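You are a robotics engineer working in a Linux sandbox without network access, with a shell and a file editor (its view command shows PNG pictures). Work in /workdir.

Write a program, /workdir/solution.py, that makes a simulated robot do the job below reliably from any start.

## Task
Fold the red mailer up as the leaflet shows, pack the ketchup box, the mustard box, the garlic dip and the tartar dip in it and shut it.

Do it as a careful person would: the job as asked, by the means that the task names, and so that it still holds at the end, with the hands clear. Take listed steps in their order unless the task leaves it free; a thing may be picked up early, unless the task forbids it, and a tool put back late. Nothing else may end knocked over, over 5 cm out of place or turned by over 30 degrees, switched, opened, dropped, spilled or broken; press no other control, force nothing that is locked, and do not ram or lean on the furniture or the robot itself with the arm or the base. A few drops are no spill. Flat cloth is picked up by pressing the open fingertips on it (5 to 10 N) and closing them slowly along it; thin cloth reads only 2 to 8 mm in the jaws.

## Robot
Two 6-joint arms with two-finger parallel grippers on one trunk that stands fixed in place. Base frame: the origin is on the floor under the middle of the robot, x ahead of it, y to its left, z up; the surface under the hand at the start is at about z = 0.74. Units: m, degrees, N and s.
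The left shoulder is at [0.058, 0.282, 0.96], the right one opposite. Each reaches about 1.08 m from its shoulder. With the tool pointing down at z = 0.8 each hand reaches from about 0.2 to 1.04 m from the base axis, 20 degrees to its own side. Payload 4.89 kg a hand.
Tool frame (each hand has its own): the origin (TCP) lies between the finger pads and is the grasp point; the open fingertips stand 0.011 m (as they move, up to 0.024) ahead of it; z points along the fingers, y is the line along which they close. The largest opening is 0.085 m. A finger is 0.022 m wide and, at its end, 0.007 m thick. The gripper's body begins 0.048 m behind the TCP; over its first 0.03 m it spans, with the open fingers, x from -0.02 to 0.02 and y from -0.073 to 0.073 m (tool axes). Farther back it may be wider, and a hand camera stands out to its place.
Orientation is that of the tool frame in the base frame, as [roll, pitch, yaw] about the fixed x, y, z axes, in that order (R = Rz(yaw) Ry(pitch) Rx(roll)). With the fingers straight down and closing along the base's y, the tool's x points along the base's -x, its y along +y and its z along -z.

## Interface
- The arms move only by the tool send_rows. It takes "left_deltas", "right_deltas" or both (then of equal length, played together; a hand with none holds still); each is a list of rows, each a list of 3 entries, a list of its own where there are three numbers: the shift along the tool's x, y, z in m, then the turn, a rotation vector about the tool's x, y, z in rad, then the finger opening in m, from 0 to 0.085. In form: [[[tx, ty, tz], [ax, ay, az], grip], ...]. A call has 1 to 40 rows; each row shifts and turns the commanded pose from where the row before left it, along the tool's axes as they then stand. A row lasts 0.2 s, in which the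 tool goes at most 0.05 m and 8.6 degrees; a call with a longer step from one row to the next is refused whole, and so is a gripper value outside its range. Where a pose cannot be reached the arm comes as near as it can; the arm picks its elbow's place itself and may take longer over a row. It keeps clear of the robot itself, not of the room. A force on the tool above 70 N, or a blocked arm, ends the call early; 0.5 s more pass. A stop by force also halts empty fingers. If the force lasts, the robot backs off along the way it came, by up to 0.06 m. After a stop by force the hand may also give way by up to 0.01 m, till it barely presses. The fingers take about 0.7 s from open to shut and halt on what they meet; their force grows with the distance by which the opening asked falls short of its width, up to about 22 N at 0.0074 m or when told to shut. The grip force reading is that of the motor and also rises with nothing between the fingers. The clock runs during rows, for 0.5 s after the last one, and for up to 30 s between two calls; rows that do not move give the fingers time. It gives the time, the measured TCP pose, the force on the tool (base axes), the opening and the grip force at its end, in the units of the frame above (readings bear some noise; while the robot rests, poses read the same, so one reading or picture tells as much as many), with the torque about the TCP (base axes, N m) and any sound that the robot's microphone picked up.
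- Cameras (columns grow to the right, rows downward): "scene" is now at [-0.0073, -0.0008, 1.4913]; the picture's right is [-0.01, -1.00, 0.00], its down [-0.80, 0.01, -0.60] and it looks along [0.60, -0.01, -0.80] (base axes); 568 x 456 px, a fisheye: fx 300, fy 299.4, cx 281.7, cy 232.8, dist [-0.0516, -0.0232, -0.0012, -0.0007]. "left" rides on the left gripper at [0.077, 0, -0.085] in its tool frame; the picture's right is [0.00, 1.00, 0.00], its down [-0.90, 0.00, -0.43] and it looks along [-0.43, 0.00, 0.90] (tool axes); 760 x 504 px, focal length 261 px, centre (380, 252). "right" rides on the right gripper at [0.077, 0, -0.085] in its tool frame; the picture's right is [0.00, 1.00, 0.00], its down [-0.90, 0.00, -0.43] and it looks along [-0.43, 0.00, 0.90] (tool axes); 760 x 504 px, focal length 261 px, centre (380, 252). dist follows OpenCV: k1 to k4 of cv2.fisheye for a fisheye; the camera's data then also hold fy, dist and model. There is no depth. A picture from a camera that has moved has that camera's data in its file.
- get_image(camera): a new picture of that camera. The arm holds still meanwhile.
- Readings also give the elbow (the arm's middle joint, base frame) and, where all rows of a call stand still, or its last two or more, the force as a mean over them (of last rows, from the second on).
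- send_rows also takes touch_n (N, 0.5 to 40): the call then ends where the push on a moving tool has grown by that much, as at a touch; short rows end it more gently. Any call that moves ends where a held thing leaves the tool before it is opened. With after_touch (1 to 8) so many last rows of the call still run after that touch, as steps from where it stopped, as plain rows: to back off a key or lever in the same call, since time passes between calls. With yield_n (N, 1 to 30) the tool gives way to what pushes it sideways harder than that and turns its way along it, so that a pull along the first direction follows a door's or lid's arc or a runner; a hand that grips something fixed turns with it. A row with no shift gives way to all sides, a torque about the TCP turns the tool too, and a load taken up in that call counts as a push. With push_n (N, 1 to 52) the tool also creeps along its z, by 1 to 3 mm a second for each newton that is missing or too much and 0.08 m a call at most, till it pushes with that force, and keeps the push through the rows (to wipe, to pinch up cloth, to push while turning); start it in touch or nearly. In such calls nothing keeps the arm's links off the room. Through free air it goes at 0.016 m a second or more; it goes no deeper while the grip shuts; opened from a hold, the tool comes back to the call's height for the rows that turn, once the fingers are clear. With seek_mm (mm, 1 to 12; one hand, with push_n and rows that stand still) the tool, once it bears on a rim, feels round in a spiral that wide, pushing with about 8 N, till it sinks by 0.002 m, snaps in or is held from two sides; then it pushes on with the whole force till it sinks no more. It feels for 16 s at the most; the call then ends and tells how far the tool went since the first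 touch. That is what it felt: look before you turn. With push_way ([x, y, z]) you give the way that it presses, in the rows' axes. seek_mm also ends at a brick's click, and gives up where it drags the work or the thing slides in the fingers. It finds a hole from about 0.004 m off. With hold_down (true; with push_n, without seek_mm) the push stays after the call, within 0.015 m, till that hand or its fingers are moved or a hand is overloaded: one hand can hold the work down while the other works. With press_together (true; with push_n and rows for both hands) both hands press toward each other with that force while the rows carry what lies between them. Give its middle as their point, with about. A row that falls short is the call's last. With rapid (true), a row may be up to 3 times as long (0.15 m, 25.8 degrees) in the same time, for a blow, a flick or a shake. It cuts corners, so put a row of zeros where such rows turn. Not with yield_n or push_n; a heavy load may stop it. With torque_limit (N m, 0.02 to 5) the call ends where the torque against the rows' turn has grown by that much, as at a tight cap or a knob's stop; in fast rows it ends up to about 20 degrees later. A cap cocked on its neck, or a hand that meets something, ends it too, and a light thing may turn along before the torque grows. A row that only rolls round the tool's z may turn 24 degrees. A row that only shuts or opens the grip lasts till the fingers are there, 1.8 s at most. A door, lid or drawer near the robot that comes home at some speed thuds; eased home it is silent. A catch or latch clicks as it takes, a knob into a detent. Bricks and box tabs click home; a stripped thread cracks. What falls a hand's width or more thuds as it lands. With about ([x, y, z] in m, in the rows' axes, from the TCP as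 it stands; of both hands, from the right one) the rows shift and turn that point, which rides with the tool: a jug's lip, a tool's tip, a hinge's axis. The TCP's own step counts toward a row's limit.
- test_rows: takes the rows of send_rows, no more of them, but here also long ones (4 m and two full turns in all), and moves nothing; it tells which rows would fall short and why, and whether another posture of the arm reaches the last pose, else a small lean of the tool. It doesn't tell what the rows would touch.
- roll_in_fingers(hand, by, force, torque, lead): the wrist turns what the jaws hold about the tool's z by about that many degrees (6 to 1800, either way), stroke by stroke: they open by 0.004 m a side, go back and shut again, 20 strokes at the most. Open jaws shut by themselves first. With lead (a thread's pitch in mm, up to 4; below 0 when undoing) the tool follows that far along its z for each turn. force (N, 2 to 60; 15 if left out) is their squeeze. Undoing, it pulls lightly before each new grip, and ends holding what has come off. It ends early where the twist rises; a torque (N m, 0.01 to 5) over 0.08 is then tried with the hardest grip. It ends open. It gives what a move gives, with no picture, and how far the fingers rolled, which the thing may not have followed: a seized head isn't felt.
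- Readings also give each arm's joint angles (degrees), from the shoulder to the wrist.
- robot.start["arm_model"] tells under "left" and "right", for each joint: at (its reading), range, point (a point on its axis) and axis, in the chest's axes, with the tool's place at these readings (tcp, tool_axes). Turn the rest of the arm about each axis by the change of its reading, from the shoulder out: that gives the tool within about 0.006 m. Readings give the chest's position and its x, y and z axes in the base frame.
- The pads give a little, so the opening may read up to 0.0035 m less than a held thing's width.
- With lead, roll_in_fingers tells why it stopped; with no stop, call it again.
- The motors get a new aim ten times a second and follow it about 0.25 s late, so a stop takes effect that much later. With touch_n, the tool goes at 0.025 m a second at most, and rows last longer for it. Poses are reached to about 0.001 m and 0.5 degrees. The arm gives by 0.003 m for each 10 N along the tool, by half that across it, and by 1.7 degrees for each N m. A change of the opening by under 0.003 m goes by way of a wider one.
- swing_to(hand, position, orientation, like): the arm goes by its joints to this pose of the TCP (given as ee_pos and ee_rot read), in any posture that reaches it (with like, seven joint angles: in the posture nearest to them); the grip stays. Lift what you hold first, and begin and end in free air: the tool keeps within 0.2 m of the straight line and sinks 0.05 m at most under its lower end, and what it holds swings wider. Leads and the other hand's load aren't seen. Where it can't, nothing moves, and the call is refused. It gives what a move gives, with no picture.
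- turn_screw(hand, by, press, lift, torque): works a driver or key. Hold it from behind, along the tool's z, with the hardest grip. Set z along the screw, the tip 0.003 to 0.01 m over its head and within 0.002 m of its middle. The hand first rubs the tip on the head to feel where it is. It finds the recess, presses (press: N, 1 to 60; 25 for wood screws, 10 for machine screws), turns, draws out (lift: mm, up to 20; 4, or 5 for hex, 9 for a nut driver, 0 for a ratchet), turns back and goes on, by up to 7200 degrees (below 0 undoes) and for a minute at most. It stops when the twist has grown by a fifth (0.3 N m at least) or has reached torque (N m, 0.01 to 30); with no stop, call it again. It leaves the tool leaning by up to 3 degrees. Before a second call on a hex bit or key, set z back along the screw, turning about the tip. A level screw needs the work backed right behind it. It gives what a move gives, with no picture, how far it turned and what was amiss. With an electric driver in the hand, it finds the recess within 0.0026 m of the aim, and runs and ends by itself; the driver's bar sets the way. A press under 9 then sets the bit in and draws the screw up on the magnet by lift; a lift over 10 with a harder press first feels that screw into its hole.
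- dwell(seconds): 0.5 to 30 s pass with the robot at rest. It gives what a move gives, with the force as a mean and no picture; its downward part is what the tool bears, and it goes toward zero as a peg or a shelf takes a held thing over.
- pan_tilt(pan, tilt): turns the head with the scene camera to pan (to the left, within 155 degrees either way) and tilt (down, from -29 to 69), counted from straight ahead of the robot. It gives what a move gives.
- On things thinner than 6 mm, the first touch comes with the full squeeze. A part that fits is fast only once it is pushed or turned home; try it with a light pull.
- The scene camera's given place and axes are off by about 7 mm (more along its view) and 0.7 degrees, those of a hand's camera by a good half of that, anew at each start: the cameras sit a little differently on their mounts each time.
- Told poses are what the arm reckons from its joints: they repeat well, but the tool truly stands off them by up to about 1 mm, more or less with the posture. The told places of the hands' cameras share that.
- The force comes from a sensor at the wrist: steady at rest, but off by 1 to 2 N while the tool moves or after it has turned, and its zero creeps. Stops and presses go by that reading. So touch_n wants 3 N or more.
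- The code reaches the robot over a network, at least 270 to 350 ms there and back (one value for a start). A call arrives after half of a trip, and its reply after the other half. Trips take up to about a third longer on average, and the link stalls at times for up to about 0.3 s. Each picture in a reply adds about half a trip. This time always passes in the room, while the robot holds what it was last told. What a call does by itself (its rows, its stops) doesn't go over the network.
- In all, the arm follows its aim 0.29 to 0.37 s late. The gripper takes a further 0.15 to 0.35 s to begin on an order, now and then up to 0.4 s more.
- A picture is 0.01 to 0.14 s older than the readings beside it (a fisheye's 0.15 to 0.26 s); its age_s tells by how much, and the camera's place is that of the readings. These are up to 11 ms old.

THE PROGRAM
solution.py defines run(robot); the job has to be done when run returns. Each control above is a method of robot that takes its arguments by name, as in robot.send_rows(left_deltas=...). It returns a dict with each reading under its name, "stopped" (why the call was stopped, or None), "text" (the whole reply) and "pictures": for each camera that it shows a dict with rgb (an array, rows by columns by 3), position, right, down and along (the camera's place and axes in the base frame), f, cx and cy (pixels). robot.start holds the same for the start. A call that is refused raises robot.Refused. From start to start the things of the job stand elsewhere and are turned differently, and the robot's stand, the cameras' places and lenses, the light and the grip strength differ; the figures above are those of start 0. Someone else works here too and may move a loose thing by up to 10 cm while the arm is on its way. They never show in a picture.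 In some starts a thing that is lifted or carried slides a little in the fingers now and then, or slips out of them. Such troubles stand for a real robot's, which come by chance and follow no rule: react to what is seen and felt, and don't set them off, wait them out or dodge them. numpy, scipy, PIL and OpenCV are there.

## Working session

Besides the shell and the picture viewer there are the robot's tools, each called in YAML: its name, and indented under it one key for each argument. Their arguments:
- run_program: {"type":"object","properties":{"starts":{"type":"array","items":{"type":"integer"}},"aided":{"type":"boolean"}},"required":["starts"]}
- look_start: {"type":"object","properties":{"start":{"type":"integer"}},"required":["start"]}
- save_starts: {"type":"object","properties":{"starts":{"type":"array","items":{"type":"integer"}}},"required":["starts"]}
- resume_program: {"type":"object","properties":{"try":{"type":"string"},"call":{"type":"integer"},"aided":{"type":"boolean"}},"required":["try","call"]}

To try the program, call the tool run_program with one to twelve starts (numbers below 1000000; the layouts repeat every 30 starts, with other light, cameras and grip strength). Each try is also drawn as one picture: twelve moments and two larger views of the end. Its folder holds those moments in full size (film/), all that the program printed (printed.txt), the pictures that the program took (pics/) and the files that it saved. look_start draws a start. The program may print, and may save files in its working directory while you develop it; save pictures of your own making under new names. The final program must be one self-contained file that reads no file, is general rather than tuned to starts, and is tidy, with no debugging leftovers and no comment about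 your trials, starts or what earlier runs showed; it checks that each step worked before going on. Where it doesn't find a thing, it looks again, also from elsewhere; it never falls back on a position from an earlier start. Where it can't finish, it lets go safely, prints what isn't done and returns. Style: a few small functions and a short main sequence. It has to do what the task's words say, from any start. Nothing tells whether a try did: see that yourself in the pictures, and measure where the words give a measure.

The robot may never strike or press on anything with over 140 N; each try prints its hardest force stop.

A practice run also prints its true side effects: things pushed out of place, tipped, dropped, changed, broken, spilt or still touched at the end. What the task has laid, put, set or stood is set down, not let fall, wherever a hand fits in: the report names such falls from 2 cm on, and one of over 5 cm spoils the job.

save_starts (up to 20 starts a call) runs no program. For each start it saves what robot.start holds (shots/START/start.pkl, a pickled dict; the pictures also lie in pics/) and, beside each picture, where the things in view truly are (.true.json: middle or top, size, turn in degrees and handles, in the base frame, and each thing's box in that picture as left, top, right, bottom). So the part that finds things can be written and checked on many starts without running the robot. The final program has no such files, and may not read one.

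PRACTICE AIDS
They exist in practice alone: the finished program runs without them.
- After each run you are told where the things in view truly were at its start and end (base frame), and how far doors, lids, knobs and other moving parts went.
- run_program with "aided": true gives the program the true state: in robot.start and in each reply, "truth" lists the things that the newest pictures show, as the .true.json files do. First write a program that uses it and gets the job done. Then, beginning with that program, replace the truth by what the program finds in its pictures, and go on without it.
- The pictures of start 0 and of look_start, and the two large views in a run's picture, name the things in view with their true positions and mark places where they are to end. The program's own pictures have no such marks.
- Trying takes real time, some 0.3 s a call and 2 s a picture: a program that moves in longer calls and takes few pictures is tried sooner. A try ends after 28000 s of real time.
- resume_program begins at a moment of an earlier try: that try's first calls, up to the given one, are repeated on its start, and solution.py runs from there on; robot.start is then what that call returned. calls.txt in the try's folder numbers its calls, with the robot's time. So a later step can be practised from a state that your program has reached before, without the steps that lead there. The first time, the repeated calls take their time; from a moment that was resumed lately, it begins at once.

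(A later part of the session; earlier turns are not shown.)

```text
truly, at the end (base frame, m): red mailer middle [0.613, 0.31, 0.741], turned -93.0 degrees; ketchup box middle [0.608, 0.249, 0.753], turned -4.0 degrees; red mailer right wall top middle [0.607, 0.205, 0.811], turned to 87.5 degrees (shut 90.0, open 0.0); red mailer left wall top middle [0.618, 0.415, 0.811], turned to 87.2 degrees (shut 90.0, open 0.0); red mailer right front ear middle [0.568, 0.207, 0.777], turned to 89.5 degrees (shut 90.0, open 0.0); red mailer left front ear middle [0.579, 0.417, 0.777], turned to 89.5 degrees (shut 90.0, open 0.0); red mailer right lid wing middle [0.615, 0.212, 0.784], turned to 89.1 degrees (shut 90.0, open 0.0); red mailer right outer wall middle [0.607, 0.202, 0.776], turned to 89.6 degrees (shut 90.0, open 0.0); red mailer left lid wing middle [0.625, 0.407, 0.784], turned to 89.1 degrees (shut 90.0, open 0.0); red mailer right inner wall middle [0.608, 0.209, 0.777], turned to 91.9 degrees (shut 90.0, open 0.0); red mailer left outer wall middle [0.618, 0.418, 0.776], turned to 89.6 degrees (shut 90.0, open 0.0); red mailer left inner wall middle [0.618, 0.411, 0.777], turned to 92.2 degrees (shut 90.0, open 0.0); red mailer lid middle [0.621, 0.31, 0.81], turned to 95.8 degrees (shut 90.0, open 0.0); red mailer tuck flap middle [0.553, 0.313, 0.778], turned to 82.9 degrees (shut 90.0, open 0.0); red mailer front wall middle [0.544, 0.314, 0.776], turned to 85.3 degrees (shut 90.0, open 0.0); red mailer back wall middle [0.682, 0.307, 0.776], turned to 84.6 degrees (shut 90.0, open 0.0)
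truly, parts that move: red mailer left back ear turns from 90 (shut) to 0 (open) degrees: 0 at the start, -34.3 to 157.2 on the way, 89.6 at the end; red mailer left lid wing turns from 90 (shut) to 0 (open) degrees: 0 at the start, -0.3 to 92.6 on the way, 89.1 at the end; red mailer left wall top turns from 90 (shut) to 0 (open) degrees: 0 at the start, -2.4 to 97.6 on the way, 87.2 at the end; red mailer left inner wall turns from 90 (shut) to 0 (open) degrees: 0 at the start, 0 to 110.2 on the way, 92.2 at the end; red mailer left outer wall turns from 90 (shut) to 0 (open) degrees: 0 at the start, -0.1 to 90 on the way, 89.6 at the end; red mailer lid turns from 90 (shut) to 0 (open) degrees: 0 at the start, -37.7 to 95.8 on the way, 95.8 at the end; red mailer back wall turns from 90 (shut) to 0 (open) degrees: -0 at the start, -0 to 150 on the way, 84.6 at the end; red mailer tuck flap turns from 90 (shut) to 0 (open) degrees: -0 at the start, -0 to 97.8 on the way, 82.9 at the end
The mailer is folded, packed and shut.

start 96: the program ran to its end; ended at 758 s after 366 calls; force stops 0; side effects: none; picture: runs/086_start96/film.png
truly, at the start (base frame, m): red mailer middle [0.456, 0.168, 0.741], turned -80.0 degrees; ketchup box middle [0.649, -0.211, 0.758], turned -16.0 degrees; red mailer inside top [0.46, 0.169, 0.743], turned -80.0 degrees; mustard box middle [0.616, -0.289, 0.758], turned -16.0 degrees; garlic dip middle [0.52, -0.171, 0.758], turned -106.0 degrees; tartar dip middle [0.497, -0.252, 0.758], turned -106.0 degrees; red mailer right back ear middle [0.578, 0.053, 0.741], turned to 0.0 degrees (shut 90.0, open 0.0); red mailer back wall middle [0.556, 0.186, 0.741], turned to -0.0 degrees (shut 90.0, open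 0.0); red mailer right outer wall middle [0.482, 0.027, 0.741], turned to 0.0 degrees (shut 90.0, open 0.0); red mailer right lid wing middle [0.676, 0.083, 0.741], turned to 0.0 degrees (shut 90.0, open 0.0); red mailer right wall top middle [0.488, -0.01, 0.741], turned to 0.0 degrees (shut 90.0, open 0.0); red mailer lid middle [0.653, 0.204, 0.741], turned to 0.0 degrees (shut 90.0, open 0.0); sampler tray middle [0.576, -0.231, 0.748], turned -106.0 degrees; teal t-shirt middle [0.511, -0.619, 0.784], its own corners (two of the hem, then the upper outer ends) [[0.523, -0.688, 0.741], [0.519, -0.478, 0.749], [0.572, -0.565, 0.741], [0.562, -0.604, 0.741]], the middle of its top edge [0.584, -0.549, 0.741], 14% lying open; red mailer right inner wall middle [0.495, -0.047, 0.741], turned to 0.0 degrees (shut 90.0, open 0.0); red mailer right front ear middle [0.382, 0.017, 0.741], turned to -0.0 degrees (shut 90.0, open 0.0)
truly, at the end (base frame, m): red mailer middle [0.611, 0.224, 0.741], turned -93.0 degrees; ketchup box middle [0.605, 0.16, 0.753], turned -4.0 degrees; red mailer right wall top middle [0.605, 0.119, 0.811], turned to 88.5 degrees (shut 90.0, open 0.0); red mailer left wall top middle [0.617, 0.329, 0.811], turned to 83.3 degrees (shut 90.0, open 0.0); red mailer right front ear middle [0.566, 0.121, 0.777], turned to 89.5 degrees (shut 90.0, open 0.0); red mailer left front ear middle [0.578, 0.331, 0.777], turned to 89.6 degrees (shut 90.0, open 0.0); red mailer right outer wall middle [0.605, 0.115, 0.776], turned to 89.6 degrees (shut 90.0, open 0.0); red mailer right lid wing middle [0.613, 0.126, 0.783], turned to 89.1 degrees (shut 90.0, open 0.0); red mailer left lid wing middle [0.624, 0.32, 0.783], turned to 89.1 degrees (shut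 90.0, open 0.0); red mailer left outer wall middle [0.617, 0.332, 0.776], turned to 89.6 degrees (shut 90.0, open 0.0); red mailer left inner wall middle [0.617, 0.325, 0.777], turned to 96.0 degrees (shut 90.0, open 0.0); red mailer right inner wall middle [0.605, 0.122, 0.777], turned to 90.9 degrees (shut 90.0, open 0.0); red mailer lid middle [0.619, 0.223, 0.809], turned to 96.2 degrees (shut 90.0, open 0.0); red mailer tuck flap middle [0.551, 0.227, 0.777], turned to 82.6 degrees (shut 90.0, open 0.0); red mailer front wall middle [0.542, 0.228, 0.776], turned to 85.6 degrees (shut 90.0, open 0.0); red mailer back wall middle [0.681, 0.22, 0.776], turned to 84.8 degrees (shut 90.0, open 0.0)
truly, parts that move: red mailer right back ear turns from 90 (shut) to 0 (open) degrees: 0 at the start, -27.6 to 153.5 on the way, 89.6 at the end; red mailer back wall turns from 90 (shut) to 0 (open) degrees: -0 at the start, -0 to 150 on the way, 84.8 at the end; red mailer right outer wall turns from 90 (shut) to 0 (open) degrees: 0 at the start, -0.1 to 91.5 on the way, 89.6 at the end; red mailer right lid wing turns from 90 (shut) to 0 (open) degrees: 0 at the start, 0 to 90.8 on the way, 89.1 at the end; red mailer right wall top turns from 90 (shut) to 0 (open) degrees: 0 at the start, -2.5 to 89.9 on the way, 88.5 at the end; red mailer lid turns from 90 (shut) to 0 (open) degrees: 0 at the start, -36.6 to 96.2 on the way, 96.2 at the end; red mailer right inner wall turns from 90 (shut) to 0 (open) degrees: 0 at the start, 0 to 110.9 on the way, 90.9 at the end; red mailer right front ear turns from 90 (shut) to 0 (open) degrees: -0 at the start, -71.9 to 163.4 on the way, 89.5 at the end
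The mailer is folded, packed and shut.

start 97: the program ran to its end; ended at 824 s after 393 calls; force stops 0; side effects: none; picture: runs/086_start97/film.png
truly, at the start (base frame, m): red mailer middle [0.45, 0.233, 0.741], turned -68.0 degrees; ketchup box middle [0.452, -0.238, 0.758], turned -80.0 degrees; red mailer inside top [0.454, 0.234, 0.743], turned -68.0 degrees; mustard box middle [0.366, -0.243, 0.758], turned -80.0 degrees; garlic dip middle [0.43, -0.105, 0.758], turned -170.0 degrees; tartar dip middle [0.347, -0.119, 0.758], turned -170.0 degrees; mailer leaflet middle [0.721, -0.167, 0.873], turned -91.0 degrees; sampler tray middle [0.401, -0.181, 0.748], turned -170.0 degrees; red mailer lid middle [0.636, 0.307, 0.741], turned to 0.0 degrees (shut 90.0, open 0.0); red mailer back wall middle [0.544, 0.27, 0.741], turned to -0.0 degrees (shut 90.0, open 0.0); red mailer left lid wing middle [0.592, 0.422, 0.741], turned to 0.0 degrees (shut 90.0, open 0.0); red mailer tuck flap middle [0.725, 0.343, 0.741], turned to -0.0 degrees (shut 90.0, open 0.0); red mailer left back ear middle [0.493, 0.395, 0.741], turned to 0.0 degrees (shut 90.0, open 0.0); red mailer right lid wing middle [0.683, 0.193, 0.741], turned to 0.0 degrees (shut 90.0, open 0.0); red mailer right back ear middle [0.593, 0.144, 0.741], turned to 0.0 degrees (shut 90.0, open 0.0); red mailer right inner wall middle [0.531, 0.03, 0.741], turned to 0.0 degrees (shut 90.0, open 0.0)
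truly, at the end (base frame, m): red mailer middle [0.599, 0.285, 0.741], turned -93.0 degrees; red mailer right wall top middle [0.594, 0.18, 0.811], turned to 87.5 degrees (shut 90.0, open 0.0); red mailer left wall top middle [0.605, 0.39, 0.811], turned to 85.3 degrees (shut 90.0, open 0.0); red mailer right front ear middle [0.555, 0.182, 0.777], turned to 89.6 degrees (shut 90.0, open 0.0); red mailer right lid wing middle [0.601, 0.187, 0.784], turned to 89.0 degrees (shut 90.0, open 0.0); red mailer left front ear middle [0.566, 0.392, 0.777], turned to 89.6 degrees (shut 90.0, open 0.0); red mailer right outer wall middle [0.593, 0.177, 0.776], turned to 89.6 degrees (shut 90.0, open 0.0); red mailer right inner wall middle [0.594, 0.184, 0.777], turned to 92.0 degrees (shut 90.0, open 0.0); red mailer left lid wing middle [0.611, 0.382, 0.784], turned to 89.1 degrees (shut 90.0, open 0.0); red mailer left outer wall middle [0.605, 0.393, 0.776], turned to 89.6 degrees (shut 90.0, open 0.0); red mailer left inner wall middle [0.604, 0.386, 0.777], turned to 94.1 degrees (shut 90.0, open 0.0); red mailer lid middle [0.607, 0.285, 0.81], turned to 95.9 degrees (shut 90.0, open 0.0); red mailer tuck flap middle [0.539, 0.288, 0.778], turned to 82.8 degrees (shut 90.0, open 0.0); red mailer front wall middle [0.53, 0.289, 0.776], turned to 85.9 degrees (shut 90.0, open 0.0); red mailer back wall middle [0.669, 0.281, 0.776], turned to 84.6 degrees (shut 90.0, open 0.0); mailer leaflet middle [0.721, -0.167, 0.873], turned -91.0 degrees
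truly, parts that move: red mailer lid turns from 90 (shut) to 0 (open) degrees: 0 at the start, -38.1 to 95.9 on the way, 95.9 at the end; red mailer back wall turns from 90 (shut) to 0 (open) degrees: -0 at the start, -0 to 149.6 on the way, 84.6 at the end; red mailer left lid wing turns from 90 (shut) to 0 (open) degrees: 0 at the start, 0 to 94.6 on the way, 89.1 at the end; red mailer tuck flap turns from 90 (shut) to 0 (open) degrees: -0 at the start, -0 to 101.7 on the way, 82.8 at the end; red mailer left back ear turns from 90 (shut) to 0 (open) degrees: 0 at the start, -32.9 to 161.2 on the way, 89.6 at the end; red mailer right lid wing turns from 90 (shut) to 0 (open) degrees: 0 at the start, -0.4 to 91.4 on the way, 89 at the end; red mailer right back ear turns from 90 (shut) to 0 (open) degrees: 0 at the start, -26.6 to 158.7 on the way, 89.5 at the end; red mailer right inner wall turns from 90 (shut) to 0 (open) degrees: 0 at the start, 0 to 119.1 on the way, 92 at the end
Not done: shutting the mailer (press_lid: it does not stay).

start 98: the program ran to its end; ended at 801 s after 394 calls; force stops 0; side effects: none; picture: runs/086_start98/film.png
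truly, at the start (base frame, m): red mailer middle [0.441, 0.232, 0.741], turned -37.0 degrees; ketchup box middle [0.443, -0.248, 0.758], turned -174.0 degrees; red mailer inside top [0.444, 0.235, 0.743], turned -37.0 degrees; mustard box middle [0.444, -0.163, 0.758], turned -174.0 degrees; garlic dip middle [0.577, -0.236, 0.758], turned 96.0 degrees; tartar dip middle [0.568, -0.152, 0.758], turned 96.0 degrees; red mailer right lid wing middle [0.661, 0.318, 0.741], turned to 0.0 degrees (shut 90.0, open 0.0); red mailer right back ear middle [0.609, 0.23, 0.741], turned to 0.0 degrees (shut 90.0, open 0.0); red mailer lid middle [0.562, 0.392, 0.741], turned to 0.0 degrees (shut 90.0, open 0.0); red mailer back wall middle [0.502, 0.312, 0.741], turned to -0.0 degrees (shut 90.0, open 0.0); red mailer tuck flap middle [0.62, 0.468, 0.741], turned to -0.0 degrees (shut 90.0, open 0.0); mailer leaflet middle [0.758, -0.198, 0.873], turned -91.0 degrees; red mailer right outer wall middle [0.555, 0.145, 0.741], turned to 0.0 degrees (shut 90.0, open 0.0); red mailer right wall top middle [0.585, 0.123, 0.741], turned to 0.0 degrees (shut 90.0, open 0.0); red mailer right inner wall middle [0.615, 0.1, 0.741], turned to 0.0 degrees (shut 90.0, open 0.0); red mailer left lid wing middle [0.465, 0.467, 0.741], turned to 0.0 degrees (shut 90.0, open 0.0)
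truly, at the end (base frame, m): red mailer middle [0.611, 0.228, 0.741], turned -92.0 degrees; red mailer right wall top middle [0.607, 0.123, 0.811], turned to 87.8 degrees (shut 90.0, open 0.0); red mailer left wall top middle [0.616, 0.334, 0.811], turned to 82.0 degrees (shut 90.0, open 0.0); red mailer right front ear middle [0.568, 0.125, 0.777], turned to 89.6 degrees (shut 90.0, open 0.0); red mailer left front ear middle [0.577, 0.335, 0.777], turned to 89.6 degrees (shut 90.0, open 0.0); red mailer right lid wing middle [0.615, 0.131, 0.783], turned to 89.1 degrees (shut 90.0, open 0.0); red mailer right outer wall middle [0.607, 0.12, 0.776], turned to 89.6 degrees (shut 90.0, open 0.0); red mailer left lid wing middle [0.622, 0.325, 0.783], turned to 89.1 degrees (shut 90.0, open 0.0); red mailer left outer wall middle [0.616, 0.337, 0.776], turned to 89.6 degrees (shut 90.0, open 0.0); red mailer right inner wall middle [0.607, 0.127, 0.777], turned to 91.6 degrees (shut 90.0, open 0.0); red mailer left inner wall middle [0.615, 0.33, 0.777], turned to 97.3 degrees (shut 90.0, open 0.0); red mailer lid middle [0.619, 0.228, 0.809], turned to 96.1 degrees (shut 90.0, open 0.0); red mailer tuck flap middle [0.551, 0.231, 0.777], turned to 82.7 degrees (shut 90.0, open 0.0); red mailer front wall middle [0.543, 0.231, 0.776], turned to 86.1 degrees (shut 90.0, open 0.0); red mailer back wall middle [0.681, 0.226, 0.776], turned to 84.7 degrees (shut 90.0, open 0.0); sampler tray middle [0.503, -0.201, 0.748], turned 96.0 degrees
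truly, parts that move: red mailer right lid wing turns from 90 (shut) to 0 (open) degrees: 0 at the start, -0.6 to 91.4 on the way, 89.1 at the end; red mailer right back ear turns from 90 (shut) to 0 (open) degrees: 0 at the start, -24 to 157.9 on the way, 89.6 at the end; red mailer lid turns from 90 (shut) to 0 (open) degrees: 0 at the start, -38.3 to 96.1 on the way, 96.1 at the end; red mailer back wall turns from 90 (shut) to 0 (open) degrees: -0 at the start, -0 to 149.2 on the way, 84.7 at the end; red mailer tuck flap turns from 90 (shut) to 0 (open) degrees: -0 at the start, -0 to 98.2 on the way, 82.7 at the end; red mailer right outer wall turns from 90 (shut) to 0 (open) degrees: 0 at the start, -0.1 to 90.4 on the way, 89.6 at the end; red mailer right wall top turns from 90 (shut) to 0 (open) degrees: 0 at the start, -2.7 to 89.1 on the way, 87.8 at the end; red mailer right inner wall turns from 90 (shut) to 0 (open) degrees: 0 at the start, 0 to 110.3 on the way, 91.6 at the end
The mailer is folded, packed and shut.

start 99: the program ran to its end; ended at 765 s after 381 calls; force stops 1, the hardest at 70 N; side effects: none; picture: runs/086_start99/film.png
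truly, at the start (base frame, m): red mailer middle [0.483, 0.184, 0.741], turned -85.0 degrees; ketchup box middle [0.513, -0.283, 0.758], turned 139.0 degrees; red mailer inside top [0.487, 0.184, 0.743], turned -85.0 degrees; mustard box middle [0.576, -0.226, 0.758], turned 139.0 degrees; garlic dip middle [0.613, -0.374, 0.758], turned 49.0 degrees; tartar dip middle [0.668, -0.311, 0.758], turned 49.0 degrees; red mailer back wall middle [0.584, 0.192, 0.741], turned to -0.0 degrees (shut 90.0, open 0.0); red mailer right back ear middle [0.594, 0.057, 0.741], turned to 0.0 degrees (shut 90.0, open 0.0); red mailer right outer wall middle [0.495, 0.041, 0.741], turned to 0.0 degrees (shut 90.0, open 0.0); red mailer right wall top middle [0.498, 0.003, 0.741], turned to 0.0 degrees (shut 90.0, open 0.0); red mailer right lid wing middle [0.694, 0.078, 0.741], turned to 0.0 degrees (shut 90.0, open 0.0); red mailer lid middle [0.683, 0.2, 0.741], turned to 0.0 degrees (shut 90.0, open 0.0); red mailer right inner wall middle [0.501, -0.034, 0.741], turned to 0.0 degrees (shut 90.0, open 0.0); red mailer right front ear middle [0.395, 0.041, 0.741], turned to -0.0 degrees (shut 90.0, open 0.0); red mailer front wall middle [0.383, 0.175, 0.741], turned to 0.0 degrees (shut 90.0, open 0.0); sampler tray middle [0.588, -0.296, 0.748], turned 49.0 degrees
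truly, at the end (base frame, m): red mailer middle [0.607, 0.233, 0.741], turned -91.0 degrees; red mailer right wall top middle [0.604, 0.128, 0.811], turned to 86.7 degrees (shut 90.0, open 0.0); red mailer left wall top middle [0.609, 0.339, 0.811], turned to 86.6 degrees (shut 90.0, open 0.0); red mailer right front ear middle [0.565, 0.129, 0.777], turned to 89.6 degrees (shut 90.0, open 0.0); red mailer left front ear middle [0.57, 0.339, 0.777], turned to 89.6 degrees (shut 90.0, open 0.0); red mailer right lid wing middle [0.612, 0.136, 0.783], turned to 88.9 degrees (shut 90.0, open 0.0); red mailer right outer wall middle [0.604, 0.125, 0.776], turned to 89.6 degrees (shut 90.0, open 0.0); red mailer right inner wall middle [0.604, 0.132, 0.777], turned to 92.8 degrees (shut 90.0, open 0.0); red mailer left outer wall middle [0.609, 0.342, 0.776], turned to 89.6 degrees (shut 90.0, open 0.0); red mailer left lid wing middle [0.616, 0.331, 0.783], turned to 89.1 degrees (shut 90.0, open 0.0); red mailer left inner wall middle [0.609, 0.335, 0.777], turned to 92.8 degrees (shut 90.0, open 0.0); red mailer lid middle [0.615, 0.233, 0.809], turned to 96.5 degrees (shut 90.0, open 0.0); red mailer tuck flap middle [0.546, 0.235, 0.777], turned to 82.3 degrees (shut 90.0, open 0.0); red mailer front wall middle [0.538, 0.235, 0.776], turned to 85.8 degrees (shut 90.0, open 0.0); red mailer back wall middle [0.676, 0.232, 0.776], turned to 84.7 degrees (shut 90.0, open 0.0); mailer leaflet middle [0.863, -0.173, 0.873], turned -91.0 degrees
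truly, parts that move: red mailer back wall turns from 90 (shut) to 0 (open) degrees: -0 at the start, -0 to 149.1 on the way, 84.7 at the end; red mailer right back ear turns from 90 (shut) to 0 (open) degrees: 0 at the start, -24.1 to 155.7 on the way, 89.6 at the end; red mailer right outer wall turns from 90 (shut) to 0 (open) degrees: 0 at the start, -0.1 to 91.5 on the way, 89.6 at the end; red mailer right wall top turns from 90 (shut) to 0 (open) degrees: 0 at the start, -2.8 to 88.7 on the way, 86.7 at the end; red mailer right lid wing turns from 90 (shut) to 0 (open) degrees: 0 at the start, -0.3 to 92.3 on the way, 88.9 at the end; red mailer lid turns from 90 (shut) to 0 (open) degrees: 0 at the start, -36.3 to 96.5 on the way, 96.5 at the end; red mailer right inner wall turns from 90 (shut) to 0 (open) degrees: 0 at the start, -0.1 to 120.6 on the way, 92.8 at the end; red mailer right front ear turns from 90 (shut) to 0 (open) degrees: -0 at the start, -74.5 to 163.5 on the way, 89.6 at the end
The mailer is folded, packed and shut.

start 100: the program ran to its end; ended at 770 s after 362 calls; force stops 0; side effects: none; picture: runs/086_start100/film.png
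truly, at the start (base frame, m): red mailer middle [0.472, 0.34, 0.741], turned -54.0 degrees; ketchup box middle [0.598, -0.182, 0.758], turned -106.0 degrees; red mailer inside top [0.475, 0.342, 0.743], turned -54.0 degrees; mustard box middle [0.519, -0.149, 0.758], turned -106.0 degrees; garlic dip middle [0.637, -0.053, 0.758], turned 164.0 degrees; tartar dip middle [0.556, -0.03, 0.758], turned 164.0 degrees; red mailer back wall middle [0.554, 0.399, 0.741], turned to -0.0 degrees (shut 90.0, open 0.0); sampler tray middle [0.577, -0.109, 0.748], turned 164.0 degrees; red mailer lid middle [0.634, 0.458, 0.741], turned to 0.0 degrees (shut 90.0, open 0.0); red mailer right back ear middle [0.632, 0.289, 0.741], turned to 0.0 degrees (shut 90.0, open 0.0); red mailer left back ear middle [0.474, 0.508, 0.741], turned to 0.0 degrees (shut 90.0, open 0.0); red mailer right lid wing middle [0.708, 0.359, 0.741], turned to 0.0 degrees (shut 90.0, open 0.0); red mailer right outer wall middle [0.556, 0.224, 0.741], turned to 0.0 degrees (shut 90.0, open 0.0); red mailer left lid wing middle [0.563, 0.558, 0.741], turned to 0.0 degrees (shut 90.0, open 0.0); red mailer left outer wall middle [0.388, 0.455, 0.741], turned to 0.0 degrees (shut 90.0, open 0.0); red mailer front wall middle [0.391, 0.281, 0.741], turned to 0.0 degrees (shut 90.0, open 0.0)
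truly, at the end (base frame, m): red mailer middle [0.611, 0.312, 0.741], turned -93.0 degrees; red mailer left wall top middle [0.616, 0.417, 0.811], turned to 88.1 degrees (shut 90.0, open 0.0); red mailer right wall top middle [0.606, 0.206, 0.811], turned to 87.5 degrees (shut 90.0, open 0.0); red mailer right front ear middle [0.567, 0.209, 0.777], turned to 89.6 degrees (shut 90.0, open 0.0); red mailer left front ear middle [0.577, 0.419, 0.777], turned to 89.6 degrees (shut 90.0, open 0.0); red mailer left lid wing middle [0.623, 0.408, 0.783], turned to 89.1 degrees (shut 90.0, open 0.0); red mailer right outer wall middle [0.606, 0.203, 0.776], turned to 89.6 degrees (shut 90.0, open 0.0); red mailer right lid wing middle [0.613, 0.214, 0.783], turned to 89.1 degrees (shut 90.0, open 0.0); red mailer left outer wall middle [0.616, 0.42, 0.776], turned to 89.6 degrees (shut 90.0, open 0.0); red mailer right inner wall middle [0.606, 0.21, 0.777], turned to 91.9 degrees (shut 90.0, open 0.0); red mailer left inner wall middle [0.616, 0.413, 0.777], turned to 91.3 degrees (shut 90.0, open 0.0); red mailer lid middle [0.619, 0.311, 0.809], turned to 96.3 degrees (shut 90.0, open 0.0); red mailer tuck flap middle [0.551, 0.315, 0.777], turned to 82.5 degrees (shut 90.0, open 0.0); red mailer front wall middle [0.542, 0.315, 0.776], turned to 85.9 degrees (shut 90.0, open 0.0); red mailer back wall middle [0.681, 0.308, 0.776], turned to 84.7 degrees (shut 90.0, open 0.0); sampler tray middle [0.577, -0.109, 0.748], turned 164.0 degrees
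truly, parts that move: red mailer back wall turns from 90 (shut) to 0 (open) degrees: -0 at the start, -0 to 149 on the way, 84.7 at the end; red mailer lid turns from 90 (shut) to 0 (open) degrees: 0 at the start, -37.1 to 96.3 on the way, 96.3 at the end; red mailer right back ear turns from 90 (shut) to 0 (open) degrees: 0 at the start, -30.8 to 154.6 on the way, 89.6 at the end; red mailer left back ear turns from 90 (shut) to 0 (open) degrees: 0 at the start, -30.8 to 163.6 on the way, 89.6 at the end; red mailer right lid wing turns from 90 (shut) to 0 (open) degrees: 0 at the start, -0.2 to 92.1 on the way, 89.1 at the end; red mailer right outer wall turns from 90 (shut) to 0 (open) degrees: 0 at the start, -0.1 to 90.4 on the way, 89.6 at the end; red mailer left lid wing turns from 90 (shut) to 0 (open) degrees: 0 at the start, -1.1 to 92 on the way, 89.1 at the end; red mailer left outer wall turns from 90 (shut) to 0 (open) degrees: 0 at the start, -0.1 to 90 on the way, 89.6 at the end
The mailer is folded, packed and shut.

start 101: the program ran to its end; ended at 832 s after 398 calls; force stops 0; side effects: none; picture: runs/086_start101/film.png
truly, at the start (base frame, m): red mailer middle [0.495, 0.245, 0.741], turned -87.0 degrees; ketchup box middle [0.562, -0.336, 0.758], turned -94.0 degrees; red mailer inside top [0.499, 0.245, 0.743], turned -87.0 degrees; mustard box middle [0.478, -0.32, 0.758], turned -94.0 degrees; garlic dip middle [0.573, -0.202, 0.758], turned 176.0 degrees; tartar dip middle [0.489, -0.196, 0.758], turned 176.0 degrees; red mailer lid middle [0.695, 0.255, 0.741], turned to 0.0 degrees (shut 90.0, open 0.0); mailer leaflet middle [0.787, -0.194, 0.873], turned -99.0 degrees; red mailer back wall middle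 [0.596, 0.25, 0.741], turned to -0.0 degrees (shut 90.0, open 0.0); red mailer right lid wing middle [0.703, 0.133, 0.741], turned to 0.0 degrees (shut 90.0, open 0.0); red mailer tuck flap middle [0.79, 0.261, 0.741], turned to -0.0 degrees (shut 90.0, open 0.0); red mailer left lid wing middle [0.689, 0.378, 0.741], turned to 0.0 degrees (shut 90.0, open 0.0); red mailer right back ear middle [0.602, 0.115, 0.741], turned to 0.0 degrees (shut 90.0, open 0.0); red mailer left back ear middle [0.587, 0.385, 0.741], turned to 0.0 degrees (shut 90.0, open 0.0); red mailer right outer wall middle [0.502, 0.102, 0.741], turned to 0.0 degrees (shut 90.0, open 0.0); sampler tray middle [0.526, -0.269, 0.748], turned 176.0 degrees
truly, at the end (base frame, m): red mailer middle [0.61, 0.222, 0.741], turned -91.0 degrees; red mailer left wall top middle [0.612, 0.327, 0.811], turned to 87.3 degrees (shut 90.0, open 0.0); red mailer right wall top middle [0.608, 0.117, 0.811], turned to 87.9 degrees (shut 90.0, open 0.0); red mailer left front ear middle [0.572, 0.328, 0.777], turned to 89.5 degrees (shut 90.0, open 0.0); red mailer right front ear middle [0.568, 0.118, 0.777], turned to 89.5 degrees (shut 90.0, open 0.0); red mailer left lid wing middle [0.619, 0.319, 0.784], turned to 89.1 degrees (shut 90.0, open 0.0); red mailer right lid wing middle [0.615, 0.124, 0.784], turned to 89.1 degrees (shut 90.0, open 0.0); red mailer left outer wall middle [0.612, 0.331, 0.776], turned to 89.6 degrees (shut 90.0, open 0.0); red mailer right outer wall middle [0.607, 0.113, 0.776], turned to 89.6 degrees (shut 90.0, open 0.0); red mailer left inner wall middle [0.612, 0.323, 0.777], turned to 92.1 degrees (shut 90.0, open 0.0); red mailer right inner wall middle [0.608, 0.121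, 0.777], turned to 91.5 degrees (shut 90.0, open 0.0); red mailer lid middle [0.618, 0.222, 0.81], turned to 95.9 degrees (shut 90.0, open 0.0); red mailer tuck flap middle [0.549, 0.223, 0.778], turned to 82.7 degrees (shut 90.0, open 0.0); red mailer front wall middle [0.54, 0.223, 0.776], turned to 84.7 degrees (shut 90.0, open 0.0); red mailer back wall middle [0.679, 0.221, 0.776], turned to 84.6 degrees (shut 90.0, open 0.0); mailer leaflet middle [0.787, -0.194, 0.873], turned -99.0 degrees
truly, parts that move: red mailer lid turns from 90 (shut) to 0 (open) degrees: 0 at the start, -37.9 to 95.9 on the way, 95.9 at the end; red mailer back wall turns from 90 (shut) to 0 (open) degrees: -0 at the start, -0 to 149.5 on the way, 84.6 at the end; red mailer right lid wing turns from 90 (shut) to 0 (open) degrees: 0 at the start, 0 to 93 on the way, 89.1 at the end; red mailer tuck flap turns from 90 (shut) to 0 (open) degrees: -0 at the start, -0 to 98 on the way, 82.7 at the end; red mailer left lid wing turns from 90 (shut) to 0 (open) degrees: 0 at the start, -0.2 to 91.5 on the way, 89.1 at the end; red mailer right back ear turns from 90 (shut) to 0 (open) degrees: 0 at the start, -32.6 to 156.6 on the way, 89.6 at the end; red mailer left back ear turns from 90 (shut) to 0 (open) degrees: 0 at the start, -32.6 to 162.7 on the way, 89.6 at the end; red mailer right outer wall turns from 90 (shut) to 0 (open) degrees: 0 at the start, -0.1 to 90.4 on the way, 89.6 at the end
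The mailer is folded, packed and shut.
```

```bash
cd /workdir && tail -75 runs/086_start94/calls.txt | cut -c1-170; ls runs/086_start94/pics | tail -80 | grep png | tr '\n' ' '; cat mont.py
```

```text
252 530.5 s get_image
253 533.4 s send_rows
254 533.8 s get_image
255 535.7 s send_rows
256 536.1 s get_image
257 538.1 s send_rows
258 538.5 s get_image
259 540.8 s send_rows
260 541.1 s get_image
261 543.4 s send_rows
262 543.7 s get_image
263 547.0 s send_rows
264 547.3 s get_image
265 551.2 s send_rows
266 551.5 s get_image
267 554.1 s send_rows
268 554.4 s get_image
269 557.7 s send_rows
270 558.0 s get_image
271 561.3 s send_rows
272 562.5 s send_rows
273 564.6 s send_rows
274 568.3 s send_rows
275 568.7 s get_image
276 569.3 s get_image
277 572.3 s send_rows
278 572.7 s get_image
279 574.6 s send_rows
280 575.0 s get_image
281 577.0 s send_rows
282 577.4 s get_image
283 579.7 s send_rows
284 580.1 s get_image
285 582.3 s send_rows
286 582.6 s get_image
287 585.0 s send_rows
288 585.4 s get_image
289 588.5 s send_rows
290 588.9 s get_image
291 591.5 s send_rows
292 591.8 s get_image
293 594.8 s send_rows
294 595.1 s get_image
295 597.7 s send_rows
296 598.8 s send_rows
297 600.7 s send_rows
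298 604.5 s send_rows
299 604.8 s get_image
300 605.4 s get_image
301 608.5 s send_rows
302 608.9 s get_image
303 611.0 s send_rows
304 611.3 s get_image
305 613.4 s send_rows
306 613.8 s get_image
307 616.1 s send_rows
308 616.5 s get_image
309 618.8 s send_rows
310 619.1 s get_image
311 621.6 s send_rows
312 621.9 s get_image
313 625.1 s send_rows
314 625.5 s get_image
315 628.1 s send_rows
316 628.4 s get_image
317 631.4 s send_rows
318 631.8 s get_image
319 634.4 s send_rows
320 635.5 s send_rows
321 637.7 s send_rows
322 641.4 s send_rows
323 641.7 s get_image
324 642.4 s get_image
325 644.2 s send_rows
326 645.4 s send_rows
271_right.png 274_right.png 276_right.png 278_right.png 281_right.png 294_left.png 295_right.png 297_right.png 299_right.png 301_right.png 303_right.png 305_right.png 307_right.png 309_right.png 312_right.png 314_right.png 319_left.png 320_right.png 322_right.png 324_right.png 326_right.png 328_right.png 330_right.png 333_right.png 335_right.png 337_right.png 339_right.png 344_left.png 345_right.png 347_right.png 349_right.png 351_right.png 354_right.png 356_right.png 358_right.png 360_right.png 362_right.png 364_right.png 369_left.png 370_right.png import sys,glob,os
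from PIL import Image,ImageDraw
# usage: mont.py run cols scale pattern... [crop=l,t,r,b]
a=sys.argv[1:]; crop=None
if a[-1].startswith('crop='): crop=tuple(map(int,a.pop()[5:].split(',')))
d=sorted(glob.glob('runs/*'),key=lambda x:int(x[5:].split('_')[0]))[-1] if a[0]=='last' else (glob.glob(f'runs/{a[0]}')+glob.glob(f'runs/{a[0]}_*'))[0]
fs=[f for p in a[3:] for f in sorted(glob.glob(f'{d}/{p}' if '/' in p or p.endswith('png') else f'{d}/pics/{p}.png')) if '/000_' not in f]
cols=int(a[1]); sc=float(a[2]); ims=[]
for f in fs:
    im=Image.open(f).convert('RGB')
    if crop: im=im.crop(crop)
    im=im.resize((int(im.width*sc),int(im.height*sc)),Image.LANCZOS); ImageDraw.Draw(im).text((3,3),os.path.basename(f),fill=(255,255,0)); ims.append(im)
w=max(i.width for i in ims);h=max(i.height for i in ims)
W=Image.new('RGB',(w*min(cols,len(ims)),h*((len(ims)+cols-1)//cols)))
for i,im in enumerate(ims): W.paste(im,(w*(i%cols),h*(i//cols)))
W.save('pics/a.png'); print(W.size,len(ims))
```

View /workdir/runs/086_start94/film.png

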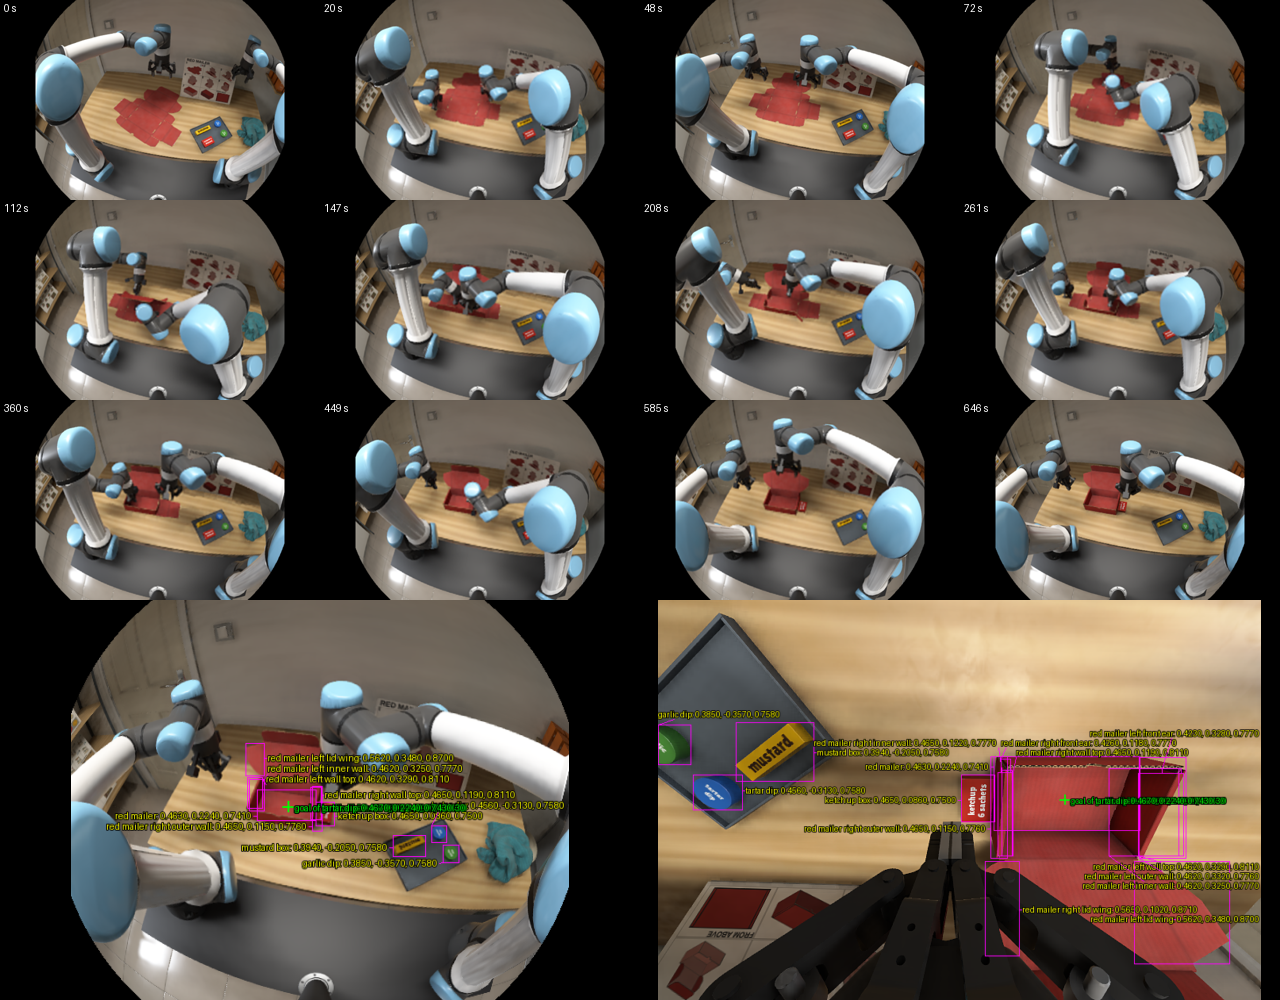

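```bash
cd /workdir && sed -n 228,253p runs/086_start94/calls.txt | cut -c1-220; ls runs/086_start94/ runs/086_start94/film; ls runs/086_start94/pics | grep png | tail -62 | head -20| tr '\n' ' '
```

```text
228 493.1 s get_image
229 496.2 s send_rows
230 496.5 s get_image
231 498.5 s send_rows
232 498.8 s get_image
233 500.9 s send_rows
234 501.3 s get_image
235 503.8 s send_rows
236 504.1 s get_image
237 505.0 s test_rows
238 508.5 s send_rows
239 508.9 s get_image
240 510.3 s send_rows
241 512.2 s send_rows
242 513.4 s send_rows
243 515.5 s send_rows
244 521.5 s send_rows
245 522.6 s send_rows
246 523.8 s send_rows
247 525.5 s send_rows
248 526.6 s send_rows
249 527.8 s send_rows
250 529.5 s send_rows
251 529.9 s get_image
252 530.5 s get_image
253 533.4 s send_rows
runs/086_start94/:
calls.txt
film
film.png
pics
printed.txt
solution.py

runs/086_start94/film:
00_0s.png
01_20s.png
02_48s.png
03_72s.png
04_112s.png
05_147s.png
06_208s.png
07_261s.png
08_360s.png
09_449s.png
10_585s.png
11_646s.png
160_right.png 162_left.png 172_left.png 174_right.png 176_left.png 196_left.png 197_right.png 200_right.png 213_left.png 214_right.png 216_right.png 226_left.png 227_right.png 229_right.png 251_left.png 252_right.png 254_right.png 260_left.png 261_right.png 263_left.png 
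```

```bash
cd /workdir && python3 mont.py 086_start94 3 0.6 281_right 295_right 297_right 299_right 301_right 303_right 305_right 307_right 309_right; grep -h "held thing left\|slippage" runs/0[5-8]*/log.txt | grep -v "^#.*\(fold\|roll\|overf\|lift\|tuck\)" | grep -v slippage | cut -c1-260 | tail -40
```

```text
(1368, 906) 9
#45 93s pack |r[-6,-321,48] w0 F[1,0,0] !!stopped in row 10 (right hand): the held thing left the tool; the commanded pose is now the measured one gar=[577,-234,758,96,0] ket=[442,-126,779,-178,0] mus=[442,-132,758,-174,0] tar=[568,-150,758,96,0]
** #45 pack FAILED stopped in row 10 (right hand): the held thing left the tool; the commanded pose is now the measured one
** #302 fold_wings FAILED stopped in row 5 (left hand): the held thing left the tool; the commanded pose is now the measured one
#290 607s pack |r[-19,-318,63] w0 F[0,0,-1] !!stopped in row 8 (right hand): the held thing left the tool mus=[450,-136,758,-173,0]
** #290 pack FAILED stopped in row 8 (right hand): the held thing left the tool; the commanded pose is now the measured one
#277 584s pack |r[119,-269,59] w0 F[0,1,0] !!stopped in row 9 (right hand): the held thing left the tool gar=[612,-44,758,149,0]
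** #277 pack FAILED stopped in row 9 (right hand): the held thing left the tool; the commanded pose is now the measured one
#307 654s pack |r[4,-194,63] w0 F[0,0,0] !!stopped in row 16 (right hand): the held thing left the tool tar=[491,55,750,78,0]
** #307 pack FAILED stopped in row 16 (right hand): the held thing left the tool; the commanded pose is now the measured one
#263 551s pack |r[-87,-409,58] w0 F[1,1,0] !!stopped in row 8 (right hand): the held thing left the tool ket=[363,-271,758,180,0]
** #263 pack FAILED stopped in row 8 (right hand): the held thing left the tool; the commanded pose is now the measured one
** #242 pack FAILED held thing left
** #247 pack FAILED held thing left
** #239 pack FAILED held thing left
#238 530s move |r[-21,-423,57] w0 F[-1,0,-1] !!stopped in row 8 (right hand): the held thing left the tool ket=[490,-275,758,152,0]
** #238 pack FAILED stopped in row 8 (right hand): the held thing left the tool; the commanded pose is now the measured one
** #261 pack FAILED held thing left
** #269 pack FAILED held thing left
** #296 pack FAILED held thing left
** #290 pack FAILED held thing left
** #291 pack FAILED held thing left
** #329 pack FAILED held thing left
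```

View /workdir/pics/a.png

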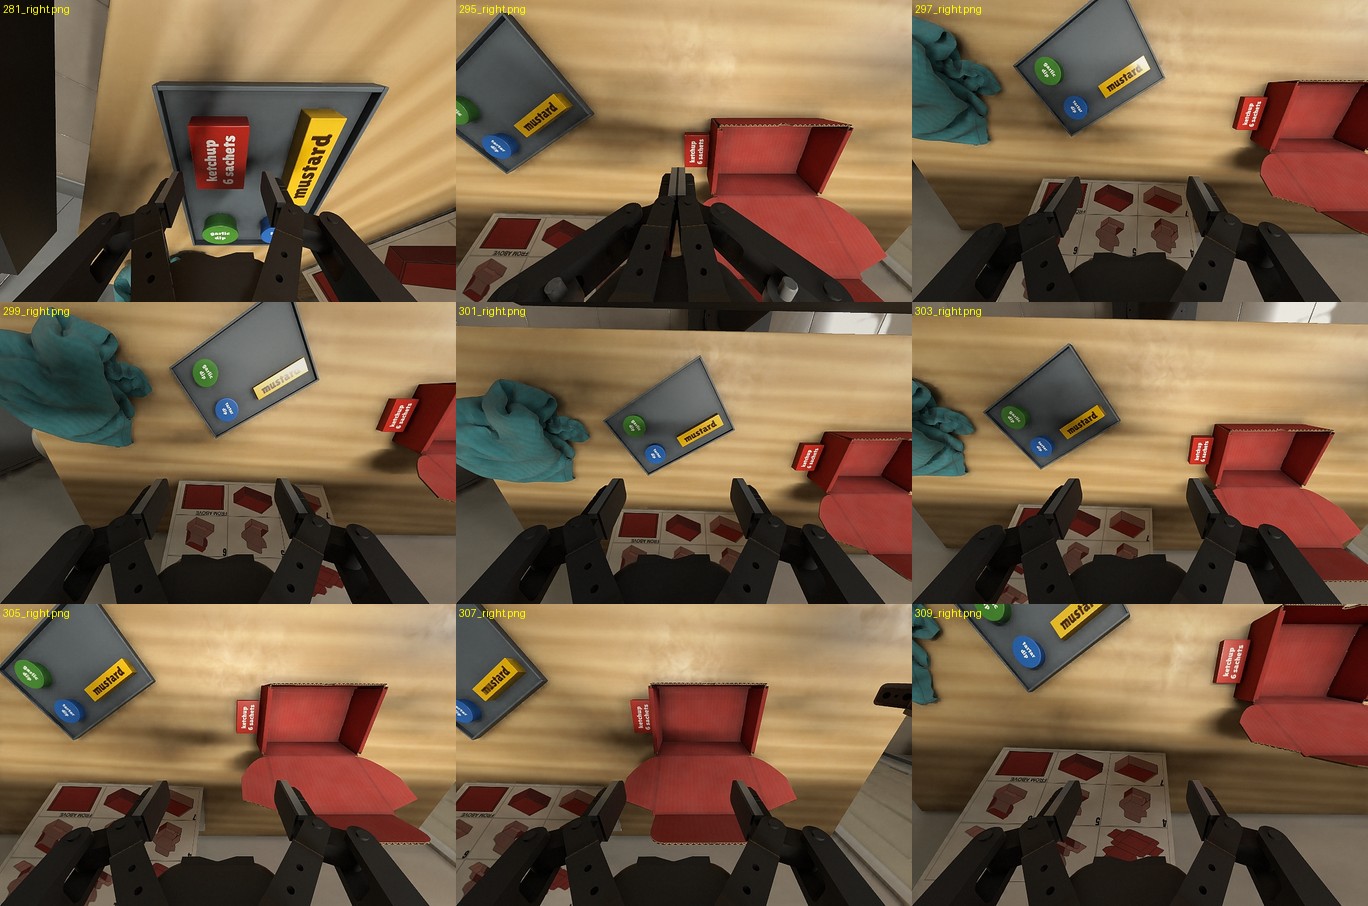

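```bash
cd /workdir && grep -h "slippage" runs/0[5-8]*/log.txt | awk '$2!=$4' | head -20; ls runs/086_start97/pics | grep png | tail -24 | tr '\n' ' '; cat vt.py; cat rl.py | head -40
```

```text
   slippage [-0.3,-0.0,1.6] -> [-2.2,0.0,2.2]
   slippage [-0.6,0.0,3.4] -> [3.0,0.0,-0.4]
   slippage [-0.6,0.0,3.4] -> [2.0,0.0,-1.7]
   slippage [-0.3,-0.0,1.6] -> [0.0,-0.0,-1.0]
   slippage [-0.6,-0.0,3.4] -> [1.2,-0.0,0.5]
   slippage [-0.6,-0.0,3.4] -> [-0.0,-0.0,1.0]
   slippage [-0.3,-0.0,1.6] -> [-1.4,-0.0,-5.0]
   slippage [-0.6,0.0,3.4] -> [2.3,-0.0,-0.8]
   slippage [-0.6,0.0,3.4] -> [2.7,-0.0,-2.3]
   slippage [-0.3,-0.0,1.6] -> [-3.4,0.0,-6.2]
   slippage [-0.6,0.0,3.3] -> [2.3,-0.0,-0.0]
   slippage [-0.6,-0.0,3.3] -> [1.6,-0.0,-2.3]
   slippage [-0.3,0.0,1.6] -> [-0.3,0.0,1.9]
   slippage [-0.6,-0.0,3.3] -> [2.6,0.0,0.1]
   slippage [-0.6,0.0,3.3] -> [-0.6,0.0,-0.7]
   slippage [-0.6,0.0,3.2] -> [16.0,0.0,9.1]
   slippage [-0.3,0.0,1.6] -> [0.2,0.0,0.3]
   slippage [-0.6,-0.0,3.4] -> [0.6,0.0,2.7]
   slippage [-0.6,0.0,3.4] -> [1.0,0.0,0.4]
   slippage [-0.6,-0.0,3.3] -> [3.5,0.0,-1.5]
358_right.png 361_right.png 367_left.png 368_right.png 377_left.png 378_right.png 380_scene.png 398_left.png 399_right.png 401_left.png 411_left.png 412_right.png 414_right.png 418_left.png 419_right.png 421_right.png 425_left.png 426_right.png 428_right.png 432_left.png 433_right.png 436_right.png 440_left.png 441_right.png import pickle,json,glob,numpy as np,cv2,sys
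def load(*fs):
    g={}
    exec(compile('\n'.join(open(f).read() for f in fs),'src','exec'),globals())
def start(n):
    s=pickle.load(open(f'shots/{n}/start.pkl','rb'))
    T={}
    for f in glob.glob(f'shots/{n}/pics/*.true.json'):
        for t in json.load(open(f))['things']: T[t['name']]=t
    m=T['red mailer']
    return s,T,dict(x=m['centre'][0]*1e3,y=m['centre'][1]*1e3,z=743.,yaw=m['yaw']+90,**{k:0. for k in CREASES})
def draw(view,shape,st,im=None):
    im=np.ascontiguousarray(view.camera['rgb'][...,::-1]) if im is None else im
    i,f,p,n=view.contour(shape,st); o=view.edge_offsets(shape,p,n,2.5)
    for q,d in zip(p,o): cv2.circle(im,tuple(np.int32(q*4)),4,(0,255,0) if np.isfinite(d) else (255,0,0),-1,cv2.LINE_AA,2)
    return im
def pic(path,mounts):
    c=json.load(open(path+'.json')); c['rgb']=cv2.imread(path+'.png')[...,::-1].copy()
    return View(path.split('_')[-1],c,mounts)
def states(run):
    return [eval(l) for l in open(run+'/states.txt')]
"""replay looks: rl.py run [draw numbers]"""
import sys,pickle,glob,time,vt
vt.load(*sorted(glob.glob('src/*.py')),'dev/dbg.py'); from vt import *
run=(glob.glob(f'runs/{sys.argv[1]}')+glob.glob(f'runs/{sys.argv[1]}_*'))[0]; st=None; ims=[]
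for f in sorted(glob.glob(run+'/look*.pkl')):
    n=int(f[-7:-4])
    if sys.argv[2:] and str(n) not in sys.argv[2:]: continue
    pics,mounts,state,exp,T=pickle.load(open(f,'rb')); vt._T.clear(); vt._T.update(T)
    vs=[View(k,{**c,'rgb':cv2.imdecode(c['rgb'],1)},mounts) for k,c in pics]
    if st and not sys.argv[2:]: state={**state,**{k:st[k] for k in CREASES}}
    t=time.time(); st=vt._read(vs,state,exp)
    print(n,'%.1fs ag%.2f'%(time.time()-t,agreement(MAILER,vs,st)),' '.join(f'{vt._ab(k)}{st[k]:.0f}' for k in exp),vt._err(st))
    ims.append(np.hstack([draw(v,MAILER,st) for v in vs]))
if sys.argv[2:]: cv2.imwrite('pics/a.png',np.vstack(ims))
```

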